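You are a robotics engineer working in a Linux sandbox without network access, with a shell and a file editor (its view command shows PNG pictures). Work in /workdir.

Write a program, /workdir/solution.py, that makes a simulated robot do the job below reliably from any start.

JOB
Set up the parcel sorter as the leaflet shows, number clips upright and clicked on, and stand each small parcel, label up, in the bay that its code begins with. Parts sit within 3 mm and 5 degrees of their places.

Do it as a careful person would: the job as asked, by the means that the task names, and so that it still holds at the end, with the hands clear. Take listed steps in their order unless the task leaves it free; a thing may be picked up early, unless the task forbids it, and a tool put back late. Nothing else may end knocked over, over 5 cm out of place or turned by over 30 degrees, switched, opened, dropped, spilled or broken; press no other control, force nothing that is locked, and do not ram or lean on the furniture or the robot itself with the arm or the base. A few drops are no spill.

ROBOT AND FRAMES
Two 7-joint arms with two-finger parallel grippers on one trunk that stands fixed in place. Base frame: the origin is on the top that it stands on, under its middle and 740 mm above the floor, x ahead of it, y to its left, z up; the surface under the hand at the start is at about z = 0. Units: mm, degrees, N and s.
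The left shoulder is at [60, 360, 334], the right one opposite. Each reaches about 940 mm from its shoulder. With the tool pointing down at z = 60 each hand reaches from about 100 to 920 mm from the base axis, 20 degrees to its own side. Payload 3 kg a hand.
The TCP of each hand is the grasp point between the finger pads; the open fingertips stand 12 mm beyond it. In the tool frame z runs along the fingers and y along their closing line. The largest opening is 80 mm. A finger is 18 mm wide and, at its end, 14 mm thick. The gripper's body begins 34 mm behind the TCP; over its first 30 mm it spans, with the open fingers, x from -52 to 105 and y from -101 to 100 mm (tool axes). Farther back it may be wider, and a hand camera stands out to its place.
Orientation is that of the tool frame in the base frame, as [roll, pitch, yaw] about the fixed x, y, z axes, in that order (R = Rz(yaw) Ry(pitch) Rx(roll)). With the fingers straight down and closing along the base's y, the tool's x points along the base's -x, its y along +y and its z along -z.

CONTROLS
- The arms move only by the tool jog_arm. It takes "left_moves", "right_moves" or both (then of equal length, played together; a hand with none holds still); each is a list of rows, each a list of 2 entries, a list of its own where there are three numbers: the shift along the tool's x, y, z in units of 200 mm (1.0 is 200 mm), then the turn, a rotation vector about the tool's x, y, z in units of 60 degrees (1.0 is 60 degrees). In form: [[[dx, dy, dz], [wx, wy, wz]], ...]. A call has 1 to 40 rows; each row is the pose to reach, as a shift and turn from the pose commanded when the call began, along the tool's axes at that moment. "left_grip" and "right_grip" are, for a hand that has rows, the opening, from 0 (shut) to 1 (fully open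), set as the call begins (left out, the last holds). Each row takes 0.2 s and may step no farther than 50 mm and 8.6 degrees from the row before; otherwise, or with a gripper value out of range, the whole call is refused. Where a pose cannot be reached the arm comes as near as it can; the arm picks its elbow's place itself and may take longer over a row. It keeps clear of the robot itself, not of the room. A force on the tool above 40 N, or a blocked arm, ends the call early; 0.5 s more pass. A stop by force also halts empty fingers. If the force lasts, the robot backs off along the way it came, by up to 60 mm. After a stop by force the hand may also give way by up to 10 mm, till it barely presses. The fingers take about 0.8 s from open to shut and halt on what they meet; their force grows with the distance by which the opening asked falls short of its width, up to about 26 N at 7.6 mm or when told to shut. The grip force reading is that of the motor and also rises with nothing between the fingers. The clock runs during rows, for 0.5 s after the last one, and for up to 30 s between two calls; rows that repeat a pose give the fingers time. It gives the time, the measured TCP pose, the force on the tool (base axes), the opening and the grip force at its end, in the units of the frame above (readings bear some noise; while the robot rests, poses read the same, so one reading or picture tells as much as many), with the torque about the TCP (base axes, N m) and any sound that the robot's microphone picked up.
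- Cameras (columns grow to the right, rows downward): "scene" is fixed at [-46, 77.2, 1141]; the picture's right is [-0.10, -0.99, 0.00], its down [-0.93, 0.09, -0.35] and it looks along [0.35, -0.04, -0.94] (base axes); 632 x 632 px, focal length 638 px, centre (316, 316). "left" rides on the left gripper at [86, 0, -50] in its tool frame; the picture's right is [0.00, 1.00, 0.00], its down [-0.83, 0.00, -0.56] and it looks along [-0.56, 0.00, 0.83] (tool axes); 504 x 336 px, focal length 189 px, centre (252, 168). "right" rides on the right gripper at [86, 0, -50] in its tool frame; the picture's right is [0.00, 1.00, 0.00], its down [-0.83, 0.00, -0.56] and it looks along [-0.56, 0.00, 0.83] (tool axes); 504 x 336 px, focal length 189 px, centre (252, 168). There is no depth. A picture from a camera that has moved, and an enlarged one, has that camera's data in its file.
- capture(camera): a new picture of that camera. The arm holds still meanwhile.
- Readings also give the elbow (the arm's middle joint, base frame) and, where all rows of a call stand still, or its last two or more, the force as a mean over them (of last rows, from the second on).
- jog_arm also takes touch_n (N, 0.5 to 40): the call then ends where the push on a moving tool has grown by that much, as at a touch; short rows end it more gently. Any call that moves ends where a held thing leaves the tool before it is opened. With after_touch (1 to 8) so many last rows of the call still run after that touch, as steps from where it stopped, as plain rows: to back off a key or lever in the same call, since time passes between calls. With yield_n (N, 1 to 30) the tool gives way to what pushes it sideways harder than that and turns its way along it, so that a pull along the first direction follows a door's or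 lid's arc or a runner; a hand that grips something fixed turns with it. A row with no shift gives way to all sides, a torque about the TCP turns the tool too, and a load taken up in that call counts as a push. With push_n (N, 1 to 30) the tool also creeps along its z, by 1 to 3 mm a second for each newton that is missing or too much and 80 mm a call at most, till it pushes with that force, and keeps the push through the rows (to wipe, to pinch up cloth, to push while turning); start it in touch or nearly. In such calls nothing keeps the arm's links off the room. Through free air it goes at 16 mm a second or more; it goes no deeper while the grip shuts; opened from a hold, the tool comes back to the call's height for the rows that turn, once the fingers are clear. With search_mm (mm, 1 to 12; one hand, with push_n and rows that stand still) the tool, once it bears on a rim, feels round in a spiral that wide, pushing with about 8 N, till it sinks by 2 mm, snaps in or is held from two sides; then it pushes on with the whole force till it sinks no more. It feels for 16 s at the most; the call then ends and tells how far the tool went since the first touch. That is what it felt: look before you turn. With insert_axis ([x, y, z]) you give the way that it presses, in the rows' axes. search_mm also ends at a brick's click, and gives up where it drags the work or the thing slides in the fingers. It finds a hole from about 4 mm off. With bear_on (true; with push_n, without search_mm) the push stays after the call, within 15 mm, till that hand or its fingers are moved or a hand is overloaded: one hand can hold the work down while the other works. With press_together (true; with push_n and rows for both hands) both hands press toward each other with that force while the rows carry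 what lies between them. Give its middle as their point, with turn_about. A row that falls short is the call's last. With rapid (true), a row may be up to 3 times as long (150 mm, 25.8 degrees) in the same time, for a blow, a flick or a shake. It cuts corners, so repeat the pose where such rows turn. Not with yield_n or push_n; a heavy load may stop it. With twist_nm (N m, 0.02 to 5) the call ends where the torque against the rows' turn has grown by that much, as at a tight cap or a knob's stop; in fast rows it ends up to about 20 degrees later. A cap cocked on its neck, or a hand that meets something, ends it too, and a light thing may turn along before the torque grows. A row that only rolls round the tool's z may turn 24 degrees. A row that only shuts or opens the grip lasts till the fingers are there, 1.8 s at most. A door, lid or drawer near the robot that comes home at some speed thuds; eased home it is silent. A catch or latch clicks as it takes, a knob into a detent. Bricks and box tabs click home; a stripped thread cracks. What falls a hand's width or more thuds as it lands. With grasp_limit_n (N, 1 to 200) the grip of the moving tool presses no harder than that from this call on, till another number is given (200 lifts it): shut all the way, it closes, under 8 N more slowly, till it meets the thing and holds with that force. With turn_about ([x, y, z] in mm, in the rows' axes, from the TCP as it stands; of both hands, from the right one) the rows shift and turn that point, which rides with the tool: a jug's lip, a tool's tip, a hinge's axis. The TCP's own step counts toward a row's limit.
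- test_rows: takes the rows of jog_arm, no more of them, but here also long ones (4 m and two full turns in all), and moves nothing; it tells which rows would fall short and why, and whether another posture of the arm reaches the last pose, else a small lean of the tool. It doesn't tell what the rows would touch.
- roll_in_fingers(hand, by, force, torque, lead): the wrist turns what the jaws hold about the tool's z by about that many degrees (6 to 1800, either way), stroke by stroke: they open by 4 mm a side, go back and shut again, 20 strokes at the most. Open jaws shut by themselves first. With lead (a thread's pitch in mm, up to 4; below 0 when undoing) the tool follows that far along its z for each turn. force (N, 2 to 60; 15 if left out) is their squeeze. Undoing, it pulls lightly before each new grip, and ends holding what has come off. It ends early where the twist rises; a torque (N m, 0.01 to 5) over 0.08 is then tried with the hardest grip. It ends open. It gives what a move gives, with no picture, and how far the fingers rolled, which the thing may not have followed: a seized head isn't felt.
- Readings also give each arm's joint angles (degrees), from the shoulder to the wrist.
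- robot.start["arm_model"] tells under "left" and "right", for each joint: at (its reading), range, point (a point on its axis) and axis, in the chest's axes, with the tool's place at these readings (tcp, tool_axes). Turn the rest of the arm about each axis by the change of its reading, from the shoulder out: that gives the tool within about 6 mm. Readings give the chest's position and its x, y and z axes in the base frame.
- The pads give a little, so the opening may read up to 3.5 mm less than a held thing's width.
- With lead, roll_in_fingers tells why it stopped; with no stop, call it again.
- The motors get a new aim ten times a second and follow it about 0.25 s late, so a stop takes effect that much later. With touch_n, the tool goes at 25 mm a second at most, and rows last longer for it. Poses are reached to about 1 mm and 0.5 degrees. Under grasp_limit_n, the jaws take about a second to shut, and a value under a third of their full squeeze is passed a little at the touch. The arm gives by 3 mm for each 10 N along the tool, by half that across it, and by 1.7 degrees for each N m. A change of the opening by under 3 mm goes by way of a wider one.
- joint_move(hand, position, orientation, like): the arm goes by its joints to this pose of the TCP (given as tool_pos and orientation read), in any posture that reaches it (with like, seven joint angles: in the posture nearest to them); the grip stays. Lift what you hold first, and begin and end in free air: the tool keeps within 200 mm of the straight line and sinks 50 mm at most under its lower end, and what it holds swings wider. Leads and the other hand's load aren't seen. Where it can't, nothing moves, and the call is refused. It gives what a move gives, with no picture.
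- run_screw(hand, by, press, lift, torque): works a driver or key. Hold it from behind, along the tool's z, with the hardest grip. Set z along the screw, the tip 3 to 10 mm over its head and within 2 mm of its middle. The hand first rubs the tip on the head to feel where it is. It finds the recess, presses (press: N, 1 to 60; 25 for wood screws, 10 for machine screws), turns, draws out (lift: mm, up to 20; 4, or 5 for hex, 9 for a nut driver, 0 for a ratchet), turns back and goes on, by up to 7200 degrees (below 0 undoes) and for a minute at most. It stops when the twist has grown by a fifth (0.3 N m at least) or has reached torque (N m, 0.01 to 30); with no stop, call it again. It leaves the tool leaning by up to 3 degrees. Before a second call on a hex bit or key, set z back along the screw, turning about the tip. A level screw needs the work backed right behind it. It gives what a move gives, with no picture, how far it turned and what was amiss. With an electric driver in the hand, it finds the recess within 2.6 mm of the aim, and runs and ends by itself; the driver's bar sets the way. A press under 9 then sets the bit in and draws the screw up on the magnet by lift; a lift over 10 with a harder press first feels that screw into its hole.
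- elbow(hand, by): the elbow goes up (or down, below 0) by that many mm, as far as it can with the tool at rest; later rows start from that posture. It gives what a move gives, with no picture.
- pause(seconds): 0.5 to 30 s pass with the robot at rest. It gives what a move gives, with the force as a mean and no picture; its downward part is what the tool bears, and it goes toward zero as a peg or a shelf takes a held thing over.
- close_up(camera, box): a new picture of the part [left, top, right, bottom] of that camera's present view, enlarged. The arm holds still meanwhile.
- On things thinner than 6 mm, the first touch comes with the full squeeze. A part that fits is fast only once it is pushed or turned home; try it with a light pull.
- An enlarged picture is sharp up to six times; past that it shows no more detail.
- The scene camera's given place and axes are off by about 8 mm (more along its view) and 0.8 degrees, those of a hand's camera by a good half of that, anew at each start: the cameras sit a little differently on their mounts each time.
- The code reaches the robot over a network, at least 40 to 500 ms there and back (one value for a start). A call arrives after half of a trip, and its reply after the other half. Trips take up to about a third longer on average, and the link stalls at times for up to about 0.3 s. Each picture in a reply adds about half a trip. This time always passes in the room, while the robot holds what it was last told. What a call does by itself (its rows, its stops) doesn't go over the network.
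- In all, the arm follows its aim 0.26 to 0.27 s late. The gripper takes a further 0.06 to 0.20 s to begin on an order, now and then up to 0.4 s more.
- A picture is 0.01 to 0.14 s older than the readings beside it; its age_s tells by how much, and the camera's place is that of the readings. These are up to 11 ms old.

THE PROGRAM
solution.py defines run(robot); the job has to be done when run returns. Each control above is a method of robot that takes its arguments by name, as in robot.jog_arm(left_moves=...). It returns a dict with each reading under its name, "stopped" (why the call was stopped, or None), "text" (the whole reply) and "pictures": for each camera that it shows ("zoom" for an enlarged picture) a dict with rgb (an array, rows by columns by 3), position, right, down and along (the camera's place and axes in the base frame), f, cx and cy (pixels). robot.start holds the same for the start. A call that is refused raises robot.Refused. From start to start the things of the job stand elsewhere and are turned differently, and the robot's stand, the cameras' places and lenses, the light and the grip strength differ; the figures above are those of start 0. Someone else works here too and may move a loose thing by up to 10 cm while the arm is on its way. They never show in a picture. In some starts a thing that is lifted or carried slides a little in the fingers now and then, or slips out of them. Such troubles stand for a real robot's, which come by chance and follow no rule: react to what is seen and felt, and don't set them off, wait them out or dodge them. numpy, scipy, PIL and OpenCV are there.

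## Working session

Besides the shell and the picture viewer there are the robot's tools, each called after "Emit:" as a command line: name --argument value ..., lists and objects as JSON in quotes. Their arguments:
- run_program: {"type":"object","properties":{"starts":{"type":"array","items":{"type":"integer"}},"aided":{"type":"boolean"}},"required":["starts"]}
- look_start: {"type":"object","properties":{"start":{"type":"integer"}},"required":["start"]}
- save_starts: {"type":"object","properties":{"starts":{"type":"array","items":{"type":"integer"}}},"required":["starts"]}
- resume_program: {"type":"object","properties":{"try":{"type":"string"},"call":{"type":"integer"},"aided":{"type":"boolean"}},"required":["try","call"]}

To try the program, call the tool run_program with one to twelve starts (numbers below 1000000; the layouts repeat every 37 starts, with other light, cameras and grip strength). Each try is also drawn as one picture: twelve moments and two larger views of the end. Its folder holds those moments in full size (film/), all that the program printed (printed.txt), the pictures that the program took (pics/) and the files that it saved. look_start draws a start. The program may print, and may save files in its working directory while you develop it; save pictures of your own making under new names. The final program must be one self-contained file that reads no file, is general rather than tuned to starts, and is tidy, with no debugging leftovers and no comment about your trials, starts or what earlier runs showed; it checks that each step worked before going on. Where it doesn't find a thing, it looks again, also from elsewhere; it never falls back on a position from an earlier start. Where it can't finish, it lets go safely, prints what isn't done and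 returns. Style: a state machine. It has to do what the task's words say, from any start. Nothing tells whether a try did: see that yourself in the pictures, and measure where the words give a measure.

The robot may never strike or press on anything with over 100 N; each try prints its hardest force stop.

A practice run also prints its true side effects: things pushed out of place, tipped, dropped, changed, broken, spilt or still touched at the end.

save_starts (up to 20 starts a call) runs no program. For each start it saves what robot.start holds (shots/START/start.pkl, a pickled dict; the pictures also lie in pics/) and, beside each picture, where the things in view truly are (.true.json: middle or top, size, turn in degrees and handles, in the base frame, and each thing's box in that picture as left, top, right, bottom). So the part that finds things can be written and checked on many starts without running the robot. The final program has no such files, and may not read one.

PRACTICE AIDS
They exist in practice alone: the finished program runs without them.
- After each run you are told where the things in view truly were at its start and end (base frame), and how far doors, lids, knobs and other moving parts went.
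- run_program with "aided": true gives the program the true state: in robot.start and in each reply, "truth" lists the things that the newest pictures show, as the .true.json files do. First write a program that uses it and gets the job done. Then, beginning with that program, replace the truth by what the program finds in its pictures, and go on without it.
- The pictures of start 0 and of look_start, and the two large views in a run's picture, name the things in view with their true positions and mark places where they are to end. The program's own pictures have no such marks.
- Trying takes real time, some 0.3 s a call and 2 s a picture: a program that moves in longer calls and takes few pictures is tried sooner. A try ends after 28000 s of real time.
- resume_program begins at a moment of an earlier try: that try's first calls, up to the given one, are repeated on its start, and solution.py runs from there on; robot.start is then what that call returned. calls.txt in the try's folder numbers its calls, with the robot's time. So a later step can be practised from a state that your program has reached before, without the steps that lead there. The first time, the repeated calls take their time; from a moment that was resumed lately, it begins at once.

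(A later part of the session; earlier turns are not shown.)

```bash
cd /workdir && ls && wc -l src/*.py dev_log.py && cat src/a_geometry.py src/b_kit.py
```

```text
__pycache__
arm.py
build.py
cal.py
core.py
data.py
dev_log.py
dev_q.py
dev_s.py
dev_survey.py
dev_x.py
digits.npy
ed.py
grid.py
ims.pkl
kin.py
lay.py
layouts.pkl
lib.py
mont.py
mont2.py
mount4.npy
mounts.pkl
pics
pv.py
runs
shots
show.py
sim.py
sim1.txt
solution.py
src
start0
stats.py
t.py
tile.py
v
why.py
   99 src/a_geometry.py
  153 src/b_kit.py
  113 src/c_arm.py
  181 src/d_hand.py
  114 src/e_planner.py
  315 src/e_transfer.py
  144 src/f_edges.py
  118 src/g_looks.py
   55 src/h_mover.py
  206 src/i_eyes.py
  113 src/j_skills.py
  164 src/k_job.py
   58 dev_log.py
 1833 total
"""Sets up the parcel sorter: dividers, number clips and parcels, in the leaflet's order.

Lengths are in mm and angles in degrees. A pose is a 4 x 4 matrix, in the base frame unless
its name says otherwise. The state machine is the class Job at the end of the file.
"""
import itertools
from dataclasses import dataclass, field, replace
from functools import lru_cache

import cv2
import numpy as np
from scipy import ndimage, optimize
from scipy.spatial.transform import Rotation

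# ---------------------------------------------------------------------------- geometry

X, Y, Z = range(3)
inverse = np.linalg.inv
norm = np.linalg.norm


def turn(axis, degrees):
    """Rotation matrices about a coordinate axis."""
    angle = np.radians(np.asarray(degrees, float))
    i, j = (axis + 1) % 3, (axis + 2) % 3
    matrix = np.zeros(angle.shape + (3, 3))
    matrix[..., axis, axis] = 1
    matrix[..., i, i] = matrix[..., j, j] = np.cos(angle)
    matrix[..., j, i], matrix[..., i, j] = np.sin(angle), -np.sin(angle)
    return matrix


def pose(position=(0, 0, 0), rotation=np.eye(3)):
    matrix = np.zeros(np.shape(rotation)[:-2] + (4, 4))
    matrix[..., :3, :3], matrix[..., :3, 3], matrix[..., 3, 3] = rotation, position, 1
    return matrix


def flat(x, y, z, yaw=0.0):
    return pose((x, y, z), turn(Z, yaw))


def twist(six):
    """The pose of a shift followed by a rotation vector."""
    return pose(six[:3], Rotation.from_rotvec(six[3:], degrees=True).as_matrix())


def untwist(matrix):
    return np.r_[matrix[:3, 3], Rotation.from_matrix(matrix[:3, :3]).as_rotvec(degrees=True)]


def shifted(matrix, shift):
    return pose(shift) @ matrix


def raised(matrix, by):
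    return shifted(matrix, (0, 0, by))


def apply(matrix, points):
    points = np.asarray(points, float)
    moved = np.atleast_2d(points) @ np.swapaxes(matrix[..., :3, :3], -1, -2) + matrix[..., None, :3, 3]
    return moved if points.ndim > 1 else moved[..., 0, :]


def yaw_of(matrix):
    return np.degrees(np.arctan2(matrix[1, 0], matrix[0, 0]))


def angle_between(a, b):
    return abs((a - b + 180) % 360 - 180)


def difference(a, b):
    """Distance and angle between two poses."""
    six = untwist(inverse(a) @ b)
    return norm(six[:3]), norm(six[3:])


def corners(size):
    return np.array(list(itertools.product((-0.5, 0.5), repeat=3))) * size


def box_surface(low, high, step):
    lines = [np.linspace(a, b, int(np.ceil((b - a) / step)) + 1) for a, b in zip(low, high)]
    points = np.stack(np.meshgrid(*lines), -1).reshape(-1, 3)
    return points[(np.isclose(points, low) | np.isclose(points, high)).any(1)]


def lattice(x, y, step):
    """Level shifts of up to x and y either way."""
    lines = (np.arange(-(half // step), half // step + 1) * step for half in (x, y))
    return np.stack(np.meshgrid(*lines, [0]), -1).reshape(-1, 3)


class Setback(Exception):
    """A step did not work; the state machine looks again and tries anew."""


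# ---------------------------------------------------------------------------- the kit

# The tray's frame lies on the table under its middle, x towards the far wall and y to the left.
FLOOR, WALL_TOP, PEG_TOP = 5.8, 42.0, 52.0
BAYS = {n: np.array([35.5 if n < 4 else -35.5, 104.0 * (1 - (n - 1) % 3)]) for n in range(1, 7)}
PEGS = {n: np.array([77.2 * np.sign(x), y + 28]) for n, (x, y) in BAYS.items()}
SLOTS = (156.0, 52.0, -52.0, -156.0)
PARCEL_SIZES = {1: (89, 53, 62), 2: (83, 49, 72), 3: (91, 48, 55),
                4: (85, 54, 68), 5: (81, 51, 58), 6: (88, 50, 76)}
PARCEL_SPACING = 1.2  # each parcel stands this much outwards, to leave room for a finger
LEAFLET_SIZE, LEAFLET_LEAN = (193, 420, 265), 63.0

# Fixed things, in the tray's frame: x from, x to, y from, y to, height.
TRAY_BLOCKS = [(-84, 84, -196, 196, FLOOR), (68.6, 84, -172, 172, WALL_TOP), (-84, -68.6, -172, 172, WALL_TOP)]
TRAY_BLOCKS += [(x - 3, x + 3, y - 6, y + 6, PEG_TOP) for x, y in PEGS.values()]
HOLDER_BLOCKS = [(-66, 37, 208, 372, 14), (141, 170, -42, 42, 14)]
OTHER_KIT_BLOCKS = [(-92, 70, 412, 560, 37), (-80, 255, 572, 680, 30), (-110, 440, 680, 1400, 90),
                    (190, 440, 730, 1400, 280)]
WALL_BLOCKS = [(435, 900, -1500, 2000, 2000), (-900, 900, -1500, -985, 2000)]
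MAST_BLOCKS = [(-90, 88, -32, 32, 115), (-52, 52, -52, 52, 90), (-130, 32, -22, 22, 2000)]  # base frame


@dataclass(eq=False)
class Part:
    """A loose part. Its frame is at its middle, x along its length and z through its top."""
    kind: str
    number: int
    step: int  # of the leaflet
    size: np.ndarray
    place: np.ndarray  # where it belongs, in the tray's frame
    stored: np.ndarray = None  # where its holder is, in the tray's frame
    pose: np.ndarray = None  # where it was last seen or put
    last_place: np.ndarray = None  # where to look first when its pose is not known
    done: bool = False
    setbacks: int = 0
    transfers: int = 0
    failures: list = field(default_factory=list)  # the hands and tool poses that did not work

    def __str__(self):
        return f"{self.kind} {self.number}" if self.number else self.kind

    @property
    def is_divider(self):
        return self.kind.endswith("divider")

    @property
    def upright(self):
        return self.pose[Z, Z] > 0.9

    def forget(self, near):
        self.pose, self.last_place = None, near[:3, 3] * (1, 1, 0)

    def fits(self, tray):
        """Whether it is in its place, with some tolerance left over for the error of measuring."""
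        misses = [difference(self.pose, place) for place in self.places(tray)] if self.pose is not None else []
        return any(distance < 2.3 and angle < 4 for distance, angle in misses)

    def misgivings(self, hand, tool):
        """A cost for trying again what did not work before."""
        return 4.0 * sum(hand is failed and max(difference(tool, at)) < 14 for failed, at in self.failures)

    def places(self, tray):
        """The poses in which it counts as fitted; a divider may go in either way round."""
        return [tray @ self.place @ flat(0, 0, 0, yaw) for yaw in ((0, 180) if self.is_divider else (0,))]


def kit_parts():
    """All parts, in the order of the leaflet."""
    def part(kind, number, step, size, xy, foot, yaw, stored=None):
        return Part(kind, number, step, np.array(size, float), flat(*xy, foot + size[Z] / 2, yaw), stored)

    parts = [part("short divider", k + 1, 2, (148, 5, 36), (0, y), FLOOR, 0, flat(-15, 233 + 38 * k, 22))
             for k, y in enumerate(SLOTS)]
    parts.append(part("long divider", 0, 3, (344, 5, 36), (0, 0), FLOOR, 90, flat(155, 0, 22, 90)))
    parts += [part("clip", n, 4, (28, 17, 20), xy, WALL_TOP, -90) for n, xy in PEGS.items()]
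    parts += [part("parcel", n, 5 + (n > 3), PARCEL_SIZES[n], (x + np.sign(x) * PARCEL_SPACING, y), FLOOR, -90)
              for n, (x, y) in BAYS.items()]
    return parts


class Obstacles:
    """Upright blocks standing on the table. A block's front may lean back."""

    def __init__(self):
        self.blocks = np.zeros((0, 9))

    def add(self, frame, x0, x1, y0, y1, top, lean=90):
        middle = apply(frame, ((x0 + x1) / 2, (y0 + y1) / 2, 0))[:2]
        directions = [function(np.radians(angle)) for angle in (yaw_of(frame), lean) for function in (np.cos, np.sin)]
        self.blocks = np.vstack([self.blocks, (*middle, (x1 - x0) / 2, (y1 - y0) / 2, top, *directions)])
        return self

    def add_box(self, frame, size):
        level = frame[:3, np.argmin(np.abs(frame[Z, :3]))]
        upright = flat(0, 0, 0, np.degrees(np.arctan2(level[Y], level[X])))
        points = apply(inverse(upright) @ frame, corners(size))
        low, high = points.min(0), points.max(0)
        return self.add(upright, low[X], high[X], low[Y], high[Y], high[Z])

    def add_columns(self, hands):
        """The arms' own bases, which a carried part must pass."""
        for hand, yaw in itertools.product(hands, (0, 45)):
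            self.add(flat(*hand.arm.shoulder[:2], 0, yaw), -62, 62, -62, 62, 400)
            self.add(flat(*hand.arm.shoulder[:2], 0), -155, 75, -95, 95, 20)
        return self

    def clearance(self, points, radii=0.0, enough=30.0):
        """The least gap between the blocks and each set of spheres, counted up to enough."""
        def gaps(at, blocks):
            middle_x, middle_y, half_x, half_y, top, cos, sin, cos_lean, sin_lean = blocks.T
            dx, dy, z = at[..., X, None] - middle_x, at[..., Y, None] - middle_y, at[..., Z, None]
            x, y = dx * cos + dy * sin, dy * cos - dx * sin
            sides = np.maximum(np.maximum(x - half_x, z * cos_lean - (x + half_x) * sin_lean), np.abs(y) - half_y)
            return np.maximum(sides, z - top)

        low, high = points.reshape(-1, 3).min(0), points.reshape(-1, 3).max(0)
        reach = np.max(radii) + enough
        near = gaps(np.r_[(low + high)[:2] / 2, low[Z]], self.blocks) < norm((high - low)[:2]) / 2 + reach
        blocks = self.blocks[near & (self.blocks[:, 4] > low[Z] - reach)]
        return np.minimum((gaps(points, blocks).min(-1, initial=reach) - radii).min(-1), enough)


class World:
    """What is known about the bench."""

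    def __init__(self):
        self.tray = None
        self.leaflet = None  # its frame is on the table at the middle of its front edge, x backwards
        self.parts = kit_parts()
        self.surveyed = False

    def obstacles(self, without=(), give=0):
        """All that is in a hand's way, with the leaflet pushed back by give."""
        found = Obstacles()
        for block in MAST_BLOCKS:
            found.add(pose(), *block)
        if self.tray is None:
            return found.add(pose(), -200, 2000, -2000, 2000, 100).add(pose(), 440, 2000, -2000, 2000, 290)
        for block in TRAY_BLOCKS + HOLDER_BLOCKS + OTHER_KIT_BLOCKS + WALL_BLOCKS:
            found.add(self.tray, *block)
        depth, width, height = LEAFLET_SIZE
        if self.leaflet is None:
            found.add(self.tray, 165, 440, -330, 330, height + 10, LEAFLET_LEAN)
        else:
            found.add(self.leaflet, give, depth + give, -width / 2, width / 2, height, LEAFLET_LEAN)
        if not self.surveyed:
            found.add(self.tray, -500, 440, -1000, 700, 85)
        for part in self.parts:
            if part.pose is not None and part not in without:
                found.add_box(part.pose, part.size)
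        return found
```

```bash
cd /workdir && cat src/c_arm.py src/d_hand.py src/e_planner.py
```

```text
# ---------------------------------------------------------------------------- the arms

DOWN = np.diag([-1.0, 1.0, -1.0])
FULLY_OPEN = 80.0
PARK_HEADINGS = (60, 100, 15)  # outwards from straight ahead

# The gripper without its fingers, in the tool's frame: as points, and coarsely as spheres.
PALM = np.vstack([box_surface((-23, -102, -52), (23, 102, -34), 8), box_surface((-30, -102, -100), (30, 102, -52), 20),
                  box_surface((-52, -17, -76), (-26, 17, -34), 10), box_surface((72, -15, -76), (105, 15, -40), 8),
                  box_surface((25, -8, -90), (72, 8, -60), 16)])
HAND_SPHERES = np.array([(0, 0, -130, 46), (0, 65, -118, 25), (0, -72, -62, 42), (0, -25, -62, 36), (0, 25, -62, 36),
                         (0, 72, -62, 34), (88, 0, -58, 31), (-38, 0, -55, 22), (0, -35, -8, 22), (0, 35, -8, 22)], float)


@lru_cache(200)
def finger_points(opening):
    x, across, z, side = np.meshgrid((-9, -3, 3, 9), (0, 0.5, 1), (12, 7, 2, -2, -6, -10, -14, -18, -26, -34), (-1, 1))
    thickness = np.interp(z, (-18, -2), (25, 14))
    return np.stack([x, side * (opening / 2 + across * thickness), z], -1).reshape(-1, 3)


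def sphere_gap(a, b):
    """The least gap between two sets of spheres (x, y, z, radius)."""
    a, b = a[..., :, None, :], b[..., None, :, :]
    return (norm(a[..., :3] - b[..., :3], axis=-1) - a[..., 3] - b[..., 3]).min((-1, -2))


class Arm:
    """Kinematics and shape of one arm."""
    UPPER, OFFSET, FORE, SIDE, TOOL = 316.0, 82.5, 384.0, 88.0, 207.0
    TRUNK, LINKS, DISTAL = slice(0, 11), slice(11, 24), slice(17, None)  # of its spheres

    def __init__(self, model, chest):
        self.shoulder = np.add(model["point"][0], chest)
        self.signs = np.array([np.sign(model["axis"][0][Z]), 1] * 4)[:7]
        self.limits = np.array(model["range"], float)

    def frames(self, joints):
        q = np.moveaxis(np.asarray(joints, float) * self.signs, -1, 0)
        shoulder = pose(self.shoulder, turn(Z, q[0]))
        upper = shoulder @ pose(rotation=turn(Y, q[1]) @ turn(Z, q[2]))
        elbow = upper @ pose((self.OFFSET, 0, self.UPPER), turn(Y, q[3]))
        fore = elbow @ pose((-self.OFFSET, 0, self.FORE), turn(Z, q[4]))
        wrist = fore @ pose(rotation=turn(Y, q[5]))
        return shoulder, upper, elbow, fore, wrist, wrist @ pose((-self.SIDE, 0, self.TOOL), turn(Z, q[6]))

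    def tool(self, joints):
        return self.frames(joints)[-1]

    def spheres(self, joints):
        shoulder, upper, elbow, fore, wrist, tool = self.frames(joints)
        foot = pose(self.shoulder * (1, 1, 0)) + 0 * tool
        links = [(foot, [(-75, 0, 45, 78), (0, 0, 30, 72), (0, 0, 85, 68), (0, 0, 140, 64), (0, 0, 195, 63), (0, 0, 255, 59)]),
                 (shoulder, [(0, -75, 0, 58), (0, 0, 0, 58), (0, 75, 0, 56)]),
                 (upper, [(0, 0, 115, 57), (0, 0, 200, 58)]),
                 (elbow, [(0, -58, 0, 55), (0, 58, 0, 55), (-75, 0, 85, 60)]),
                 (fore, [(0, 0, -215, 56), (0, -50, -120, 48), (0, 50, -120, 48), (0, -52, 0, 50), (0, 72, 0, 59)]),
                 (wrist, [(0, 0, 0, 52), (-88, 0, -30, 53), (-88, 0, 25, 49)]),
                 (tool, HAND_SPHERES)]
        centres = np.concatenate([apply(frame, np.array(balls)[:, :3]) for frame, balls in links], -2)
        radii = np.concatenate([np.array(balls)[:, 3:] for _, balls in links])
        return np.concatenate([centres, np.broadcast_to(radii, centres.shape[:-1] + (1,))], -1)

    def solutions(self, tool, last):
        """The elbow-up postures for a tool pose at these angles of the last joint."""
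        wrist = tool[:3, :3] @ turn(Z, -last * self.signs[6])
        x, y, z = ((tool[:3, 3] - self.shoulder) @ wrist - (-self.SIDE, 0, self.TOOL)).T
        upper, fore = np.hypot(self.UPPER, self.OFFSET), np.hypot(self.FORE, self.OFFSET)
        with np.errstate(invalid="ignore"):
            bend = np.arccos((x * x + y * y + z * z - upper ** 2 - fore ** 2) / (2 * upper * fore))
            bend += np.arctan2(self.OFFSET, self.UPPER) + np.arctan2(self.OFFSET, self.FORE)
            spread = np.arccos((self.OFFSET * np.sin(bend) + self.UPPER * np.cos(bend) + self.FORE) / np.hypot(x, z))
        q6 = np.arctan2(-x, z) + np.array([[-1], [1]]) * spread
        q5 = np.arctan2(y, -x * np.cos(q6) - z * np.sin(q6))
        side, index = np.nonzero(np.abs(q5) < np.radians(125))
        q4, q5, q6 = np.degrees([bend[index], q5[side, index], q6[side, index]])
        m = wrist[index] @ turn(Y, -q6) @ turn(Z, -q5) @ turn(Y, -q4)
        side = np.where(m[:, 2, 0] < 0, 1, -1)
        q1, q2, q3 = np.degrees([np.arctan2(side * m[:, 1, 2], side * m[:, 0, 2]),
                                 side * np.arccos(np.clip(m[:, 2, 2], -1, 1)),
                                 np.arctan2(side * m[:, 2, 1], -side * m[:, 2, 0])])
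        return np.stack([q1, q2, q3, q4, q5, q6, last[index] * self.signs[6]], -1) * self.signs

    def margin(self, joints):
        return np.minimum(joints - self.limits[:, 0], self.limits[:, 1] - joints).min(-1)

    def postures(self, tool):
        """Usable postures for a tool pose, and how strained each of them is."""
        return self.remembered_postures(tool.tobytes())

    @lru_cache(5000)
    def remembered_postures(self, key):
        tool = np.frombuffer(key).reshape(4, 4)
        joints = self.solutions(tool, np.arange(*self.limits[6], 2.0))
        joints = joints[self.margin(joints) > 3]
        q1, q2, q3 = (joints * self.signs)[:, :3].T
        out = turn(Z, q1) @ turn(Y, q2) @ turn(Z, q3) @ (self.OFFSET, 0, self.UPPER)
        reach = apply(tool, (0, 0, -self.TOOL)) - self.shoulder
        reach = reach - tool[:3, :3] @ turn(Z, -joints[:, 6] * self.signs[6]) @ (-self.SIDE, 0, 0)
        swing = np.abs(out[:, X] * reach[:, Y] - out[:, Y] * reach[:, X]) / norm(reach[:, :2], axis=1)
        strain = swing / 80 + np.abs(joints[:, 4]) / 60 + np.maximum(0, 15 - self.margin(joints)) / 4
        usable = out[:, Z] > 60
        return joints[usable], strain[usable]

    @lru_cache(None)
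    def parked_spheres(self, heading):
        return self.spheres(self.park(heading))

    def park(self, heading):
        side = np.sign(self.shoulder[Y])
        return np.array([side * heading, -45, 0, 135, 0, 90, 0]) * self.signs


# ---------------------------------------------------------------------------- hands and cameras

class Picture:
    """A picture with the place of the camera that took it."""

    def __init__(self, data, hand, fingers=()):
        axes = Rotation.from_matrix(np.transpose([data["right"], data["down"], data["along"]])).as_matrix()
        self.rgb = cv2.GaussianBlur(np.asarray(data["rgb"], np.float32), (0, 0), 0.6) * np.float32(hand.balance)
        self.hand, self.stated = hand, pose(data["position"], axes)
        self.camera = self.stated @ hand.mount
        self.focal, self.centre = data["f"], np.array([data["cx"], data["cy"]]) - 0.5
        self.size = np.array(self.rgb.shape[1::-1])
        self.free = np.ones(self.rgb.shape[:2], np.uint8)
        for finger in fingers:
            cv2.fillConvexPoly(self.free, cv2.convexHull(self.project(finger).astype(np.int32)), 0)
        self.free = cv2.erode(self.free, np.ones((7, 7)), borderValue=0)

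    def project(self, points):
        local = (np.asarray(points) - self.camera[:3, 3]) @ self.camera[:3, :3]
        return local[..., :2] / np.maximum(local[..., 2:], 1e-3) * self.focal + self.centre

    def ray(self, pixels):
        plane = (np.asarray(pixels) - self.centre) / self.focal
        return np.concatenate([plane, np.ones_like(plane[..., :1])], -1) @ self.camera[:3, :3].T

    def at_height(self, pixels, height):
        ray = self.ray(pixels)
        return self.camera[:3, 3] + ray * (height - self.camera[Z, 3]) / np.minimum(ray[..., 2:], -1e-3)

    def scale(self, at):
        """Pixels to the mm at a pose."""
        return self.focal / max((at[:3, 3] - self.camera[:3, 3]) @ self.camera[:3, Z], 50)

    def colours(self, pixels):
        if not pixels.size:
            return np.zeros(pixels.shape[:-1] + (3,))
        return cv2.remap(self.rgb, np.float32(pixels), None, cv2.INTER_LINEAR, borderMode=cv2.BORDER_REPLICATE)

    def clear(self, pixels):
        """Whether pixels lie in the picture and beside the hand's own fingers."""
        columns, rows = np.moveaxis(np.clip(pixels + 0.5, 0, self.size - 1).astype(int), -1, 0)
        return self.free[rows, columns] > 0

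    def shows(self, points):
        return self.clear(self.project(points))

    def white_balance(self):
        """Gains that turn the bench, which fills most of a wide picture, grey."""
        colours = self.rgb[self.free > 0] + 1
        colours = colours[(colours.mean(1) > np.median(colours)) & (colours.max(1) < 250)]
        return 1 / np.median(colours / colours.mean(1, keepdims=True), 0)


class Hand:
    """One arm's controls and latest readings."""

    def __init__(self, robot, name, readings):
        self.robot, self.name, self.readings = robot, name, readings
        self.arm = Arm(robot.start["arm_model"][name], robot.start["chest position"])
        self.aim = self.tool  # the commanded pose, from which jog rows count
        self.mount = pose()  # how the camera sits, against its stated place
        self.balance = np.ones(3)  # gains that undo the camera's colour cast
        self.view = self.picture(robot.start["pictures"][name])
        self.stated_lens = inverse(self.tool) @ self.view.stated
        self.parked = None  # its heading, while it waits out of the way
        self.part, self.held = None, None  # what it holds, and that part's pose in the tool's frame
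        self.held_width = None

    @property
    def tool(self):
        angles = self.readings[f"{self.name}_orientation"]
        return pose(self.readings[f"{self.name}_tool_pos"], Rotation.from_euler("xyz", angles, degrees=True).as_matrix())

    @property
    def joints(self):
        return np.array(self.readings[f"{self.name}_joint angles"], float)

    @property
    def width(self):
        return self.readings[f"{self.name}_width"]

    @property
    def force(self):
        return np.array(self.readings[f"{self.name}_ft_force"], float)

    @property
    def lens(self):
        """The camera's pose in the tool's frame."""
        return self.stated_lens @ self.mount

    @property
    def load(self):
        """Points on the held part, in the tool's frame."""
        if self.part is None:
            return np.zeros((0, 3))
        return apply(self.held, box_surface(-self.part.size / 2, self.part.size / 2, 22))

    @property
    def holding(self):
        return self.part is not None and self.width > min(self.held_width, min(self.part.size)) - 2.5

    def arrived(self, goal, tolerance=4):
        return max(difference(self.tool, goal)) < tolerance

    def within_reach(self, tool):
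        return norm(apply(tool, (0, 0, -Arm.TOOL)) - self.arm.shoulder) < 805

    def rows(self, goal, step, hold=0):
        six = untwist(inverse(self.aim) @ goal)
        count = int(np.ceil(max(norm(six[:3]) / step, norm(six[3:]) / 8, 1)))
        shares = [k / count for k in range(1, count + 1)] + [1] * hold
        return {f"{self.name}_moves": [[list(six[:3] * s / 200), list(six[3:] * s / 60)] for s in shares]}

    def jog(self, goal, step=30, hold=0, opening=None, **options):
        """Moves straight to a pose, and returns the reply."""
        if opening is not None:
            options[f"{self.name}_grip"] = float(np.clip(opening / FULLY_OPEN, 0, 1))
        reply = self.robot.jog_arm(**self.rows(goal, step, hold), **options)
        self.readings.update(reply)
        self.parked = None
        if "push_n" in options:
            self.aim = self.tool
        elif reply["stopped"]:
            way, got = untwist(inverse(self.aim) @ goal), untwist(inverse(self.aim) @ self.tool)
            self.aim = self.aim @ twist(way * np.clip(got[:3] @ way[:3] / max(way[:3] @ way[:3], 1e-6), 0, 1))
        else:
            self.aim = goal
        return reply

    def grip(self, opening, **options):
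        return self.jog(self.aim, opening=opening, **options)

    def open(self):
        if self.width < FULLY_OPEN - 2:
            self.grip(FULLY_OPEN)

    def creep(self, goal, touch):
        """Moves in short calls, which are the most exact, and tells whether nothing was touched."""
        start, six = self.aim, untwist(inverse(self.aim) @ goal)
        count = int(norm(six[:3]) / 4) + 1
        return not any(self.jog(start @ twist(six * k / count), step=2, touch_n=touch)["stopped"] for k in range(1, count + 1))

    def swing(self, joints):
        """Goes by the joints to a posture. If that is refused, the tool is jogged along the same way."""
        goal = self.arm.tool(joints)
        angles = Rotation.from_matrix(goal[:3, :3]).as_euler("xyz", degrees=True)
        try:
            reply = self.robot.joint_move(hand=self.name, position=goal[:3, 3].tolist(),
                                          orientation=angles.tolist(), like=joints.tolist())
            self.readings.update(reply)
            self.aim, self.parked = self.tool if reply["stopped"] else goal, None
        except self.robot.Refused:
            count = int(np.abs(joints - self.joints).max() / 15) + 2
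            for tool in self.arm.tool(np.linspace(self.joints, joints, count)[1:]):
                if self.jog(tool)["stopped"] or not self.arrived(tool, 12):
                    self.aim = self.tool
                    break
        if not self.arrived(goal, 6):
            raise Setback(f"the {self.name} arm did not get where it was sent")

    def picture(self, data):
        fingers = apply(self.tool, finger_points(self.width))
        return Picture(data, self, (fingers[::2], fingers[1::2]))

    def view_from(self, tool, error=np.eye(4)):
        """A stand-in for the wide picture that the camera would take with the tool at a pose."""
        self.view.camera = tool @ self.lens @ error
        return self.view

    def photograph(self, points=None):
        """A picture by the hand's camera, enlarged round the points if there are any."""
        if points is None:
            return self.picture(self.robot.capture(camera=self.name)["pictures"][self.name])
        view = self.view_from(self.tool)
        pixels = np.clip(view.project(points), 0, view.size)
        box = view.size * np.clip((np.ptp(pixels, axis=0) / view.size).max(), 1 / 6, 1)
        low = np.clip((pixels.min(0) + pixels.max(0) - box) / 2, 0, view.size - box)
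        box = [int(round(edge)) for edge in (*low, *(low + box))]
        return self.picture(self.robot.close_up(camera=self.name, box=box)["pictures"]["zoom"])


# ---------------------------------------------------------------------------- postures and routes

@dataclass(eq=False)
class Viewpoint:
    hand: object
    heading: float
    slope: float
    joints: np.ndarray
    park: float
    strain: float


class Navigator:
    """Finds postures and routes that keep the arms clear of the bench and of the robot itself."""

    def __init__(self, world, hands):
        self.world, self.hands = world, hands

    def other(self, hand):
        return next(h for h in self.hands if h is not hand)

    def parking(self, hand, spheres):
        """The heading at which the other arm is best out of the way of these spheres, and the gap."""
        idle, options = self.other(hand), []
        for heading in sorted(PARK_HEADINGS, key=lambda heading: heading != idle.parked):
            options.append((heading, sphere_gap(idle.arm.parked_spheres(heading), spheres).min()))
            if options[-1][1] > 70:
                break
        return max(options, key=lambda option: option[1])

    def posture(self, hand, tools, obstacles):
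        """Joints for the first tool pose from which the others can be reached, parking and strain."""
        arm = hand.arm
        options = []
        for tool in reversed(tools):
            options.insert(0, arm.postures(tool))
            if not len(options[0][0]):
                return None
        chains, strain = [options[0][0][::2]], options[0][1][::2]
        for others, other_strain in options[1:]:
            steps = np.abs(chains[-1][:, None] - others)
            effort = other_strain + np.maximum(0, steps[..., 4] + steps[..., 6] - 20) / 25
            chains.append(others[effort.argmin(1)])
            strain = strain + effort.min(1)
        spheres = arm.spheres(np.stack(chains, 1))
        links = spheres[..., arm.LINKS, :]
        own_gap = sphere_gap(spheres[..., arm.TRUNK, :], spheres[..., arm.DISTAL, :]).min(1)
        strain = strain / len(tools) + np.maximum(0, 35 - own_gap) / 8
        usable = np.flatnonzero((own_gap > 12) & (obstacles.clearance(links[..., :3], links[..., 3]).min(1) > 8))
        for index in usable[np.argsort(strain[usable])][::3]:
            park, gap = self.parking(hand, spheres[index])
            if gap > 30:
                return chains[0][index], park, strain[index] + max(0, 60 - gap) / 8
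        return None

    def path_gap(self, hand, start, end, obstacles):
        """The gaps that the moving arm keeps along a straight way between two postures."""
        arm, idle, load = hand.arm, self.other(hand), hand.load
        count = int(max(np.abs(end - start).max() / 5, norm(arm.tool(end) - arm.tool(start)) / 18)) + 3
        joints = np.linspace(start, end, count)
        spheres = arm.spheres(joints)
        points = apply(arm.tool(joints), np.vstack([PALM[::3], finger_points(hand.width)[::2], load]))
        links = spheres[:, arm.LINKS]
        return np.min([obstacles.clearance(points), points[..., Z].min(-1),
                       obstacles.clearance(links[..., :3], links[..., 3]),
                       sphere_gap(spheres[:, arm.TRUNK], spheres[:, arm.DISTAL]),
                       sphere_gap(spheres, idle.arm.spheres(idle.joints)) - 8,
                       Obstacles().add_columns(self.hands).clearance(points[:, len(points[0]) - len(load) - 1:])], 0)

    def route(self, hand, end, obstacles):
        """Postures to pass on the way to end, as low as the things below allow."""
        arm, start = hand.arm, hand.joints

        def lifted(joints, height):
            tool = arm.tool(joints)
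            if height <= tool[Z, 3] + 5:
                return joints
            options, strain = arm.postures(raised(tool, height - tool[Z, 3]))
            return options[np.argmin(norm(options - joints, axis=1) / 30 + strain)] if len(options) else joints

        def drawn_in(joints):
            neutral = arm.park(0) + (0, 25, 0, -5, 0, -20, 0)
            neutral[[0, 6]] = joints[0] + joints[2], np.clip(joints[6] + joints[4], *arm.limits[6] + (5, -5))
            return neutral

        @lru_cache(None)
        def clear(a, b):
            gaps = self.path_gap(hand, np.array(a), np.array(b), obstacles)
            slack = np.minimum(np.arange(len(gaps)), np.arange(len(gaps))[::-1]) * 3.0
            return (gaps > np.minimum(14, min(gaps[0], gaps[-1]) - 1.5 + np.maximum(0, slack - 6))).all()

        low, high = sorted(arm.tool(joints)[Z, 3] for joints in (start, end))
        ways = [[]] + [[lifted(start, z), lifted(end, z)] for z in (high, low + 45, low + 90, low + 150, 330, 420)]
        ways += [[*first, drawn_in(start), drawn_in(end), *last] for z in (0, low + 70, low + 150, 330)
                 for first, last in [([lifted(start, z)], [lifted(end, z)])]]
        for way in ways:
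            stops = [stop for stop, _ in itertools.groupby(map(tuple, [start, *way, end]))]
            if all(clear(a, b) for a, b in zip(stops, stops[1:])):
                return [np.array(stop) for stop in stops[1:]]
        return None

    def viewpoints(self, hand, target, distance, headings=range(0, 360, 30), slopes=(85, 70, 55, 40)):
        """Postures from which the hand's camera looks at a point."""
        obstacles = self.world.obstacles()
        for slope, heading in itertools.product(slopes, headings):
            camera = turn(Z, heading) @ DOWN @ turn(Y, slope - 90) @ turn(Z, 90) @ turn(X, -8)
            sight = turn(Z, heading) @ turn(Y, slope) @ (distance, 0, 0)
            tool = pose(target - sight, camera) @ inverse(hand.lens)
            if hand.within_reach(tool) and obstacles.clearance(apply(tool, np.vstack([PALM, finger_points(80)]))) > 20:
                found = self.posture(hand, [tool], obstacles)
                if found:
                    yield Viewpoint(hand, heading, slope, *found)
```

```bash
cd /workdir && cat src/e_transfer.py
```

```text
# ---------------------------------------------------------------------------- planning the transfers

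CARRY_HEIGHT = {"short divider": 78, "long divider": 78, "clip": 84, "parcel": 98}  # of a part's foot
DIVIDER_LEAN = 7.0  # how far the long divider can lean in its holder
LEAFLET_GIVES = (0, 12, 26)  # how far the hand may ease the leaflet back to make room
PITCHES = {0: 0, 15: 1, -15: 1.2, 25: 2, -25: 2.4, 35: 3, -35: 4, 45: 4.5, -45: 5, 55: 6}  # of the tool, with their costs
PUSHER = 5.0  # the opening with which a part is pushed
DEAR = 11.0  # a transfer that costs more is only made if nothing better is found

# The turns that lay a box on each of its faces, upright first.
RESTS = [np.eye(3), turn(X, 90), turn(X, -90), turn(Y, 90), turn(Y, -90), turn(X, 180)]


@dataclass(eq=False)
class Grasp:
    tool: np.ndarray  # in the part's frame
    width: float
    cost: float
    tip: np.ndarray = field(default_factory=pose)  # how the part moves as the fingers shut, in its frame
    exact: bool = True


@dataclass(eq=False)
class Stance:
    """How an arm stands to take or leave a part: it comes straight down from hover to tool."""
    hand: object
    tool: np.ndarray
    lift: float
    joints: np.ndarray
    park: float  # where the other arm waits
    opening: float
    cost: float

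    @property
    def hover(self):
        return raised(self.tool, self.lift)


@dataclass(eq=False)
class Transfer:
    part: Part
    grasp: Grasp
    pick: Stance
    goal: np.ndarray
    put: Stance
    cost: float
    final: bool = False
    give: float = 0


def resting(part, rotation, x, y, level=0.0):
    return pose((x, y, level + np.abs(rotation[Z]) @ part.size / 2), rotation)


def turns_needed(part, rotation):
    """How many transfers it takes to stand a part upright; each turns it about the line between the fingers."""
    if rotation[Z, Z] > 0.7:
        return 0
    return 1 if abs(rotation[Z, X]) > 0.7 or (part.kind == "clip" and rotation[Z, Z] > -0.7) else 2


def grasps(part, at):
    """Ways to hold a part that rests at this pose, the most natural first."""
    up_axis = np.argmax(np.abs(at[Z, :3]))
    up, height = np.eye(3)[up_axis] * np.sign(at[Z, up_axis]), part.size[up_axis]
    if part.is_divider:
        depths = {6: 0, 0: 0.5, -3: 1} if height > 10 else {-8.5: 0}
        offsets = {0: 0, 25: 1, 50: 2.5} if part.kind == "short divider" else {0: 0, 30: 1, 60: 3}
    elif part.kind == "clip":
        depths, offsets = {4: 0, 1.5: 0.3, -2: 1}, {0: 0, 5: 1}
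    else:
        depths, offsets = {10: 0, 4: 0.3, 0: 0.6, -2.5: 1.2}, {0: 0, 6: 0.2, 18: 1.5, 30: 3}
    found = []
    for axis, side in itertools.product(range(3), (1, -1)):
        if axis == up_axis or part.size[axis] > FULLY_OPEN - 3:
            continue
        across = np.eye(3)[axis] * side
        level = np.column_stack([np.cross(up, across), across, -up])
        for depth, offset, pitch in itertools.product(depths, {*offsets, *(-o for o in offsets)}, PITCHES):
            if abs(offset) + 9 <= np.abs(level[:, X]) @ part.size / 2:
                tool = pose(up * (height / 2 - depth) + level[:, X] * offset, level @ turn(Y, pitch))
                found.append(Grasp(tool, part.size[axis], depths[depth] + offsets[abs(offset)] + PITCHES[pitch]))
    if part.kind == "long divider" and up_axis == Z:
        foot = pose(-up * height / 2)
        found += [Grasp(g.tool, g.width, g.cost + 0.5, foot @ pose(rotation=turn(X, lean)) @ inverse(foot))
                  for g in found for lean in (DIVIDER_LEAN, -DIVIDER_LEAN)]
    return sorted(found, key=lambda grasp: grasp.cost)


def rough_grasps(part, at, step=15):
    """Grasps of a clip askew or off its middle, which do to get it out of a tight place."""
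    found, top = [], at[Z, 3] + np.abs(at[Z, :3]) @ part.size / 2
    pitches = [pitch for pitch in PITCHES if abs(pitch) < 40 and part.kind == "clip"]
    for yaw, depth, pitch in itertools.product(range(0, 360, step), (4, -2), pitches):
        tool = inverse(at) @ flat(*at[:2, 3], top - depth, yaw) @ pose(rotation=DOWN @ turn(Y, pitch))
        found += [Grasp(tool, 24, 3 + abs(shift) / 15 + (depth < 0) + PITCHES[pitch], pose(tool[:3, Y] * shift), exact=False)
                  for shift in (0, 20, -20)]
    return sorted(found, key=lambda grasp: grasp.cost)


def pushers(part, at, way):
    """Tool poses behind a part from which the fingers can push it this way, with their costs."""
    top = at[Z, 3] + np.abs(at[Z, :3]) @ part.size / 2
    behind = at[:3, 3] - way * (np.abs(way @ at[:3, :3]) @ part.size / 2 + 5)
    heading = np.degrees(np.arctan2(way[Y], way[X]))
    for pitch, quarter in itertools.product(PITCHES, range(4)):
        tool = flat(*behind[:2], max(top - 4, 14), heading + 90 * quarter) @ pose(rotation=DOWN @ turn(Y, pitch))
        fingers = apply(tool, finger_points(PUSHER))
        ahead = (fingers[fingers[:, Z] < top + 4] - behind) @ way
        yield shifted(tool, -way * ahead.max()), PITCHES[pitch] + quarter % 2


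class Planner:
    """Decides which part is moved next, with which grasp and to where."""

    def __init__(self, navigator):
        self.navigator, self.world, self.hands = navigator, navigator.world, navigator.hands

    def room(self, part, at, tool, obstacles, plays=(9, 6, 4, 2.5), least_gap=1.5, width=None):
        """The opening and a cost for tightness, or None where the gripper does not fit."""
        palm = apply(tool, PALM)
        if palm[:, Z].min() < 5 or apply(tool, finger_points(20))[:, Z].min() < 1.4:
            return None
        palm_gap = obstacles.clearance(palm, enough=14)
        if palm_gap < 2.5 or (np.abs(apply(inverse(at), palm)) < part.size / 2 + 3).all(1).any():
            return None
        if width is None:
            width = 2 * np.abs(apply(inverse(tool) @ at, corners(part.size))[:, Y]).max()
        options = []
        for play in plays:
            opening = round(min(width + 2 * play, FULLY_OPEN), 1)
            gap = obstacles.clearance(apply(tool, finger_points(opening)), enough=6)
            if gap > least_gap:
                options.append(((6 - gap) * 0.5 + max(0, min(6, plays[0]) - play) * 0.4, opening))
            if gap == 6:
                break
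        if not options:
            return None
        cost, opening = min(options)
        return opening, cost + (14 - palm_gap) * 0.25

    def stance(self, hand, part, at, tool, room, obstacles, then=()):
        opening, cost = room
        usual = max(45, CARRY_HEIGHT[part.kind] - apply(at, corners(part.size))[:, Z].min())
        for lift, extra in ((usual, 0), (48, 1.5))[:1 + (usual > 55)]:
            found = self.navigator.posture(hand, [raised(tool, lift), raised(tool, lift / 2), *then, tool], obstacles)
            if found:
                joints, park, strain = found
                cost += strain + extra + part.misgivings(hand, tool)
                return Stance(hand, tool, lift, joints, park, opening, cost)
        return None

    def picks(self, part, at, candidates, obstacles):
        """Each way to take a part with one of the candidate grasps, as a grasp and a stance."""
        for grasp in candidates:
            tool = at @ grasp.tip @ grasp.tool
            able = [hand for hand in self.hands if hand.within_reach(tool)]
            room = able and self.room(part, at, tool, obstacles)
            for hand in able if room else ():
                stance = self.stance(hand, part, at, tool, room, obstacles)
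                if stance:
                    stance.cost += grasp.cost + 0.4 * (hand.parked is not None)
                    yield grasp, stance

    def easiest(self, part, at, candidates, obstacles, limit=np.inf):
        """The cheapest pick under the limit, or None."""
        best = None
        for grasp, stance in self.picks(part, at, (g for g in candidates if g.cost + 1 < limit), obstacles):
            if stance.cost < limit:
                best, limit = (grasp, stance), stance.cost
        return best

    def hardness(self, part, at, obstacles, limit=20):
        """The cost of the easiest pick by the part's middle, up to the limit."""
        central = [g for g in grasps(part, at) if np.count_nonzero(g.tool[:3, 3]) <= 1]
        pick = self.easiest(part, at, central + rough_grasps(part, at, 30), obstacles, limit)
        return pick[1].cost if pick else limit

    def put(self, hand, part, goal, grasp, obstacles):
        tool = goal @ grasp.tool
        room = tool[Z, Z] < -0.5 and hand.within_reach(tool) and self.room(part, goal, tool, obstacles, (4, 2.5, 1.5), -1.5)
        return self.stance(hand, part, goal, tool, room, obstacles) if room else None

    def cheapest(self, part, picks, goals, obstacles):
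        """The best transfer from one of the picks to one of the goals, or None."""
        best, least = None, np.inf
        for grasp, pick in picks:
            for goal in goals if pick.cost < least else ():
                put = self.put(pick.hand, part, goal, grasp, obstacles)
                if put and pick.cost + put.cost < least:
                    least = pick.cost + put.cost
                    best = Transfer(part, grasp, pick, goal, put, least)
        return best

    def direct(self, part, at, obstacles, limit=20):
        """The best way to fit an upright part with a single grasp, or None."""
        best, places = None, part.places(self.world.tray)
        for pick in self.picks(part, at, (g for g in grasps(part, at) if g.cost + 2.5 < limit), obstacles):
            transfer = self.cheapest(part, [pick], places, obstacles) if pick[1].cost < limit else None
            if transfer and transfer.cost < limit:
                best, limit = replace(transfer, final=True), transfer.cost
        return best

    def free_spots(self, part):
        """Places on the table with room round them, the handiest first."""
        spots = lattice(220, 900, 20) + (380, 0, 0)
        gaps = self.world.obstacles([part]).add_columns(self.hands).clearance(spots[:, None], enough=130)
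        gaps -= max(part.size) / 2
        reach = np.array([np.abs(norm(spots - hand.arm.shoulder * (1, 1, 0), axis=1) - 460) for hand in self.hands])
        scores = reach.min(0) / 150 + np.maximum(0, reach.max(0) - 200) / 150 - np.minimum(gaps, 85) / 25
        scores += (norm(spots - part.pose[:3, 3], axis=1) + norm(spots - self.world.tray[:3, 3], axis=1)) / 600
        chosen = []
        for index in np.argsort(scores):
            if gaps[index] > 25 and len(chosen) < 6 and all(norm(spots[index] - spot) > 110 for spot in chosen):
                chosen.append(spots[index])
        return chosen

    def good_picks(self, part, obstacles):
        """The best pick of each sort, the cheapest first."""
        sorts, at = {}, part.pose
        picks = list(self.picks(part, at, (g for g in grasps(part, at) if g.cost < 8), obstacles))
        rough = self.easiest(part, at, rough_grasps(part, at), obstacles, min([20] + [s.cost for _, s in picks]))
        for grasp, stance in sorted(picks + [rough] * bool(rough), key=lambda pick: pick[1].cost):
            sort = (stance.hand, *np.round(grasp.tool[:3, Y]), *np.round(grasp.tool[:3, Z] * 3))
            sorts.setdefault(sort, (grasp, stance))
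        return list(sorts.values())

    def aside(self, part, obstacles):
        """A transfer to a free spot, from which the part can be fitted or is nearer to upright."""
        picks, needed = self.good_picks(part, obstacles), turns_needed(part, part.pose)
        rests = [rest for rest in RESTS if turns_needed(part, rest) == max(0, needed - 1)]
        best, least = None, 40
        for count, spot in enumerate(self.free_spots(part) if picks else ()):
            goals = [resting(part, turn(Z, yaw) @ rest, *spot[:2]) for yaw in range(0, 360, 45) for rest in rests]
            options = filter(None, (self.cheapest(part, picks, [goal], obstacles) for goal in goals))
            for transfer in sorted(options, key=lambda transfer: transfer.cost)[:4]:
                onward = self.direct(part, transfer.goal, obstacles, least - transfer.cost) if needed < 2 else transfer
                if onward and transfer.cost + onward.cost < least:
                    best, least = transfer, transfer.cost + onward.cost
            if best and (count > 1 or least < picks[0][1].cost + 7):
                break
        return best and replace(best, cost=least + 2)

    def shove(self, part, obstacles):
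        """A push along the table after which the part is easier to take."""
        at, ends = part.pose, []
        fixed = self.world.obstacles([part]).add_columns(self.hands)
        skin = apply(at, box_surface(-part.size / 2, part.size / 2, 10))
        least_gap = min(4, fixed.clearance(skin) - 0.5)
        for way in np.r_[at[:3, :3].T, -at[:3, :3].T]:
            for distance in (35, 70, 110) if abs(way[Z]) < 0.3 else ():
                if fixed.clearance(skin + way * distance) < least_gap:
                    break
                goal, limit = shifted(at, way * distance), min([17] + [end[0] for end in ends]) + 3
                ends.append((self.hardness(part, goal, obstacles, limit) + distance / 60, way, distance, goal))
        best, least = None, np.inf
        for hardness, way, distance, goal in sorted(ends, key=lambda end: end[0]):
            for (tool, cost), hand in itertools.product(pushers(part, at, way), self.hands):
                if hardness + cost > least or not hand.within_reach(tool):
                    continue
                shifts = way * np.array([[0], [0.5], [1]]) * (distance + 5)
                rooms = [self.room(part, shifted(at, s), shifted(tool, s), obstacles, (PUSHER / 2,), width=0) for s in shifts]
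                end = shifted(tool, shifts[-1])
                stance = all(rooms) and self.stance(hand, part, at, tool, max(rooms), obstacles, [raised(end, 40), end])
                if stance and hardness + cost + stance.cost / 2 < least:
                    least = hardness + cost + stance.cost / 2
                    best = Transfer(part, None, stance, goal, replace(stance, tool=end), least + 5)
        return best

    def options(self, part):
        """Transfers that bring a part nearer to its place, the simplest first; some are None."""
        world = self.world
        by_leaflet = norm(apply(inverse(world.leaflet), part.pose[:3, 3]) / (110, 330, np.inf), np.inf) < 1
        for give in LEAFLET_GIVES[:1 + 2 * by_leaflet]:
            obstacles = world.obstacles([part], give)
            for find in (lambda: part.upright and self.direct(part, part.pose, obstacles),
                         lambda: not part.is_divider and self.aside(part, obstacles)):
                transfer = find()
                yield transfer and replace(transfer, give=give, cost=transfer.cost + give / 8)
        obstacles = world.obstacles([part])
        hardness = self.hardness(part, part.pose, obstacles)
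        if hardness < 8:
            return
        for other in world.parts:
            if not (other is part or other.done or other.is_divider or other.pose is None
                    or norm(other.pose[:3, 3] - part.pose[:3, 3]) > 190):
                eased = self.hardness(part, part.pose, world.obstacles([part, other]))
                transfer = eased < hardness - 3 and self.clear_away(other)
                yield transfer and replace(transfer, cost=eased + transfer.pick.cost / 2 + 4)
        if not part.is_divider:
            yield self.shove(part, obstacles)

    def clear_away(self, part):
        obstacles = self.world.obstacles([part])
        return self.aside(part, obstacles) or self.shove(part, obstacles)

    def plan(self, part):
        """The next transfer on behalf of a part, or None."""
        found = []
        for transfer in filter(None, self.options(part)):
            found.append(transfer)
            if transfer.cost < DEAR:
                break
        return min(found, key=lambda transfer: transfer.cost, default=None)

    def shut_in(self, part, others):
        """The other parts that are much harder to take once this one is in its place."""
        place = part.places(self.world.tray)[0]
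        near = [other for other in others if other is not part and other.pose is not None
                and other.kind == "clip" and norm(other.pose[:3, 3] - place[:3, 3]) < 140]
        return [other for other in near
                if self.hardness(other, other.pose, self.world.obstacles([part, other]).add_box(place, part.size))
                > self.hardness(other, other.pose, self.world.obstacles([part, other])) + 1.5]
```

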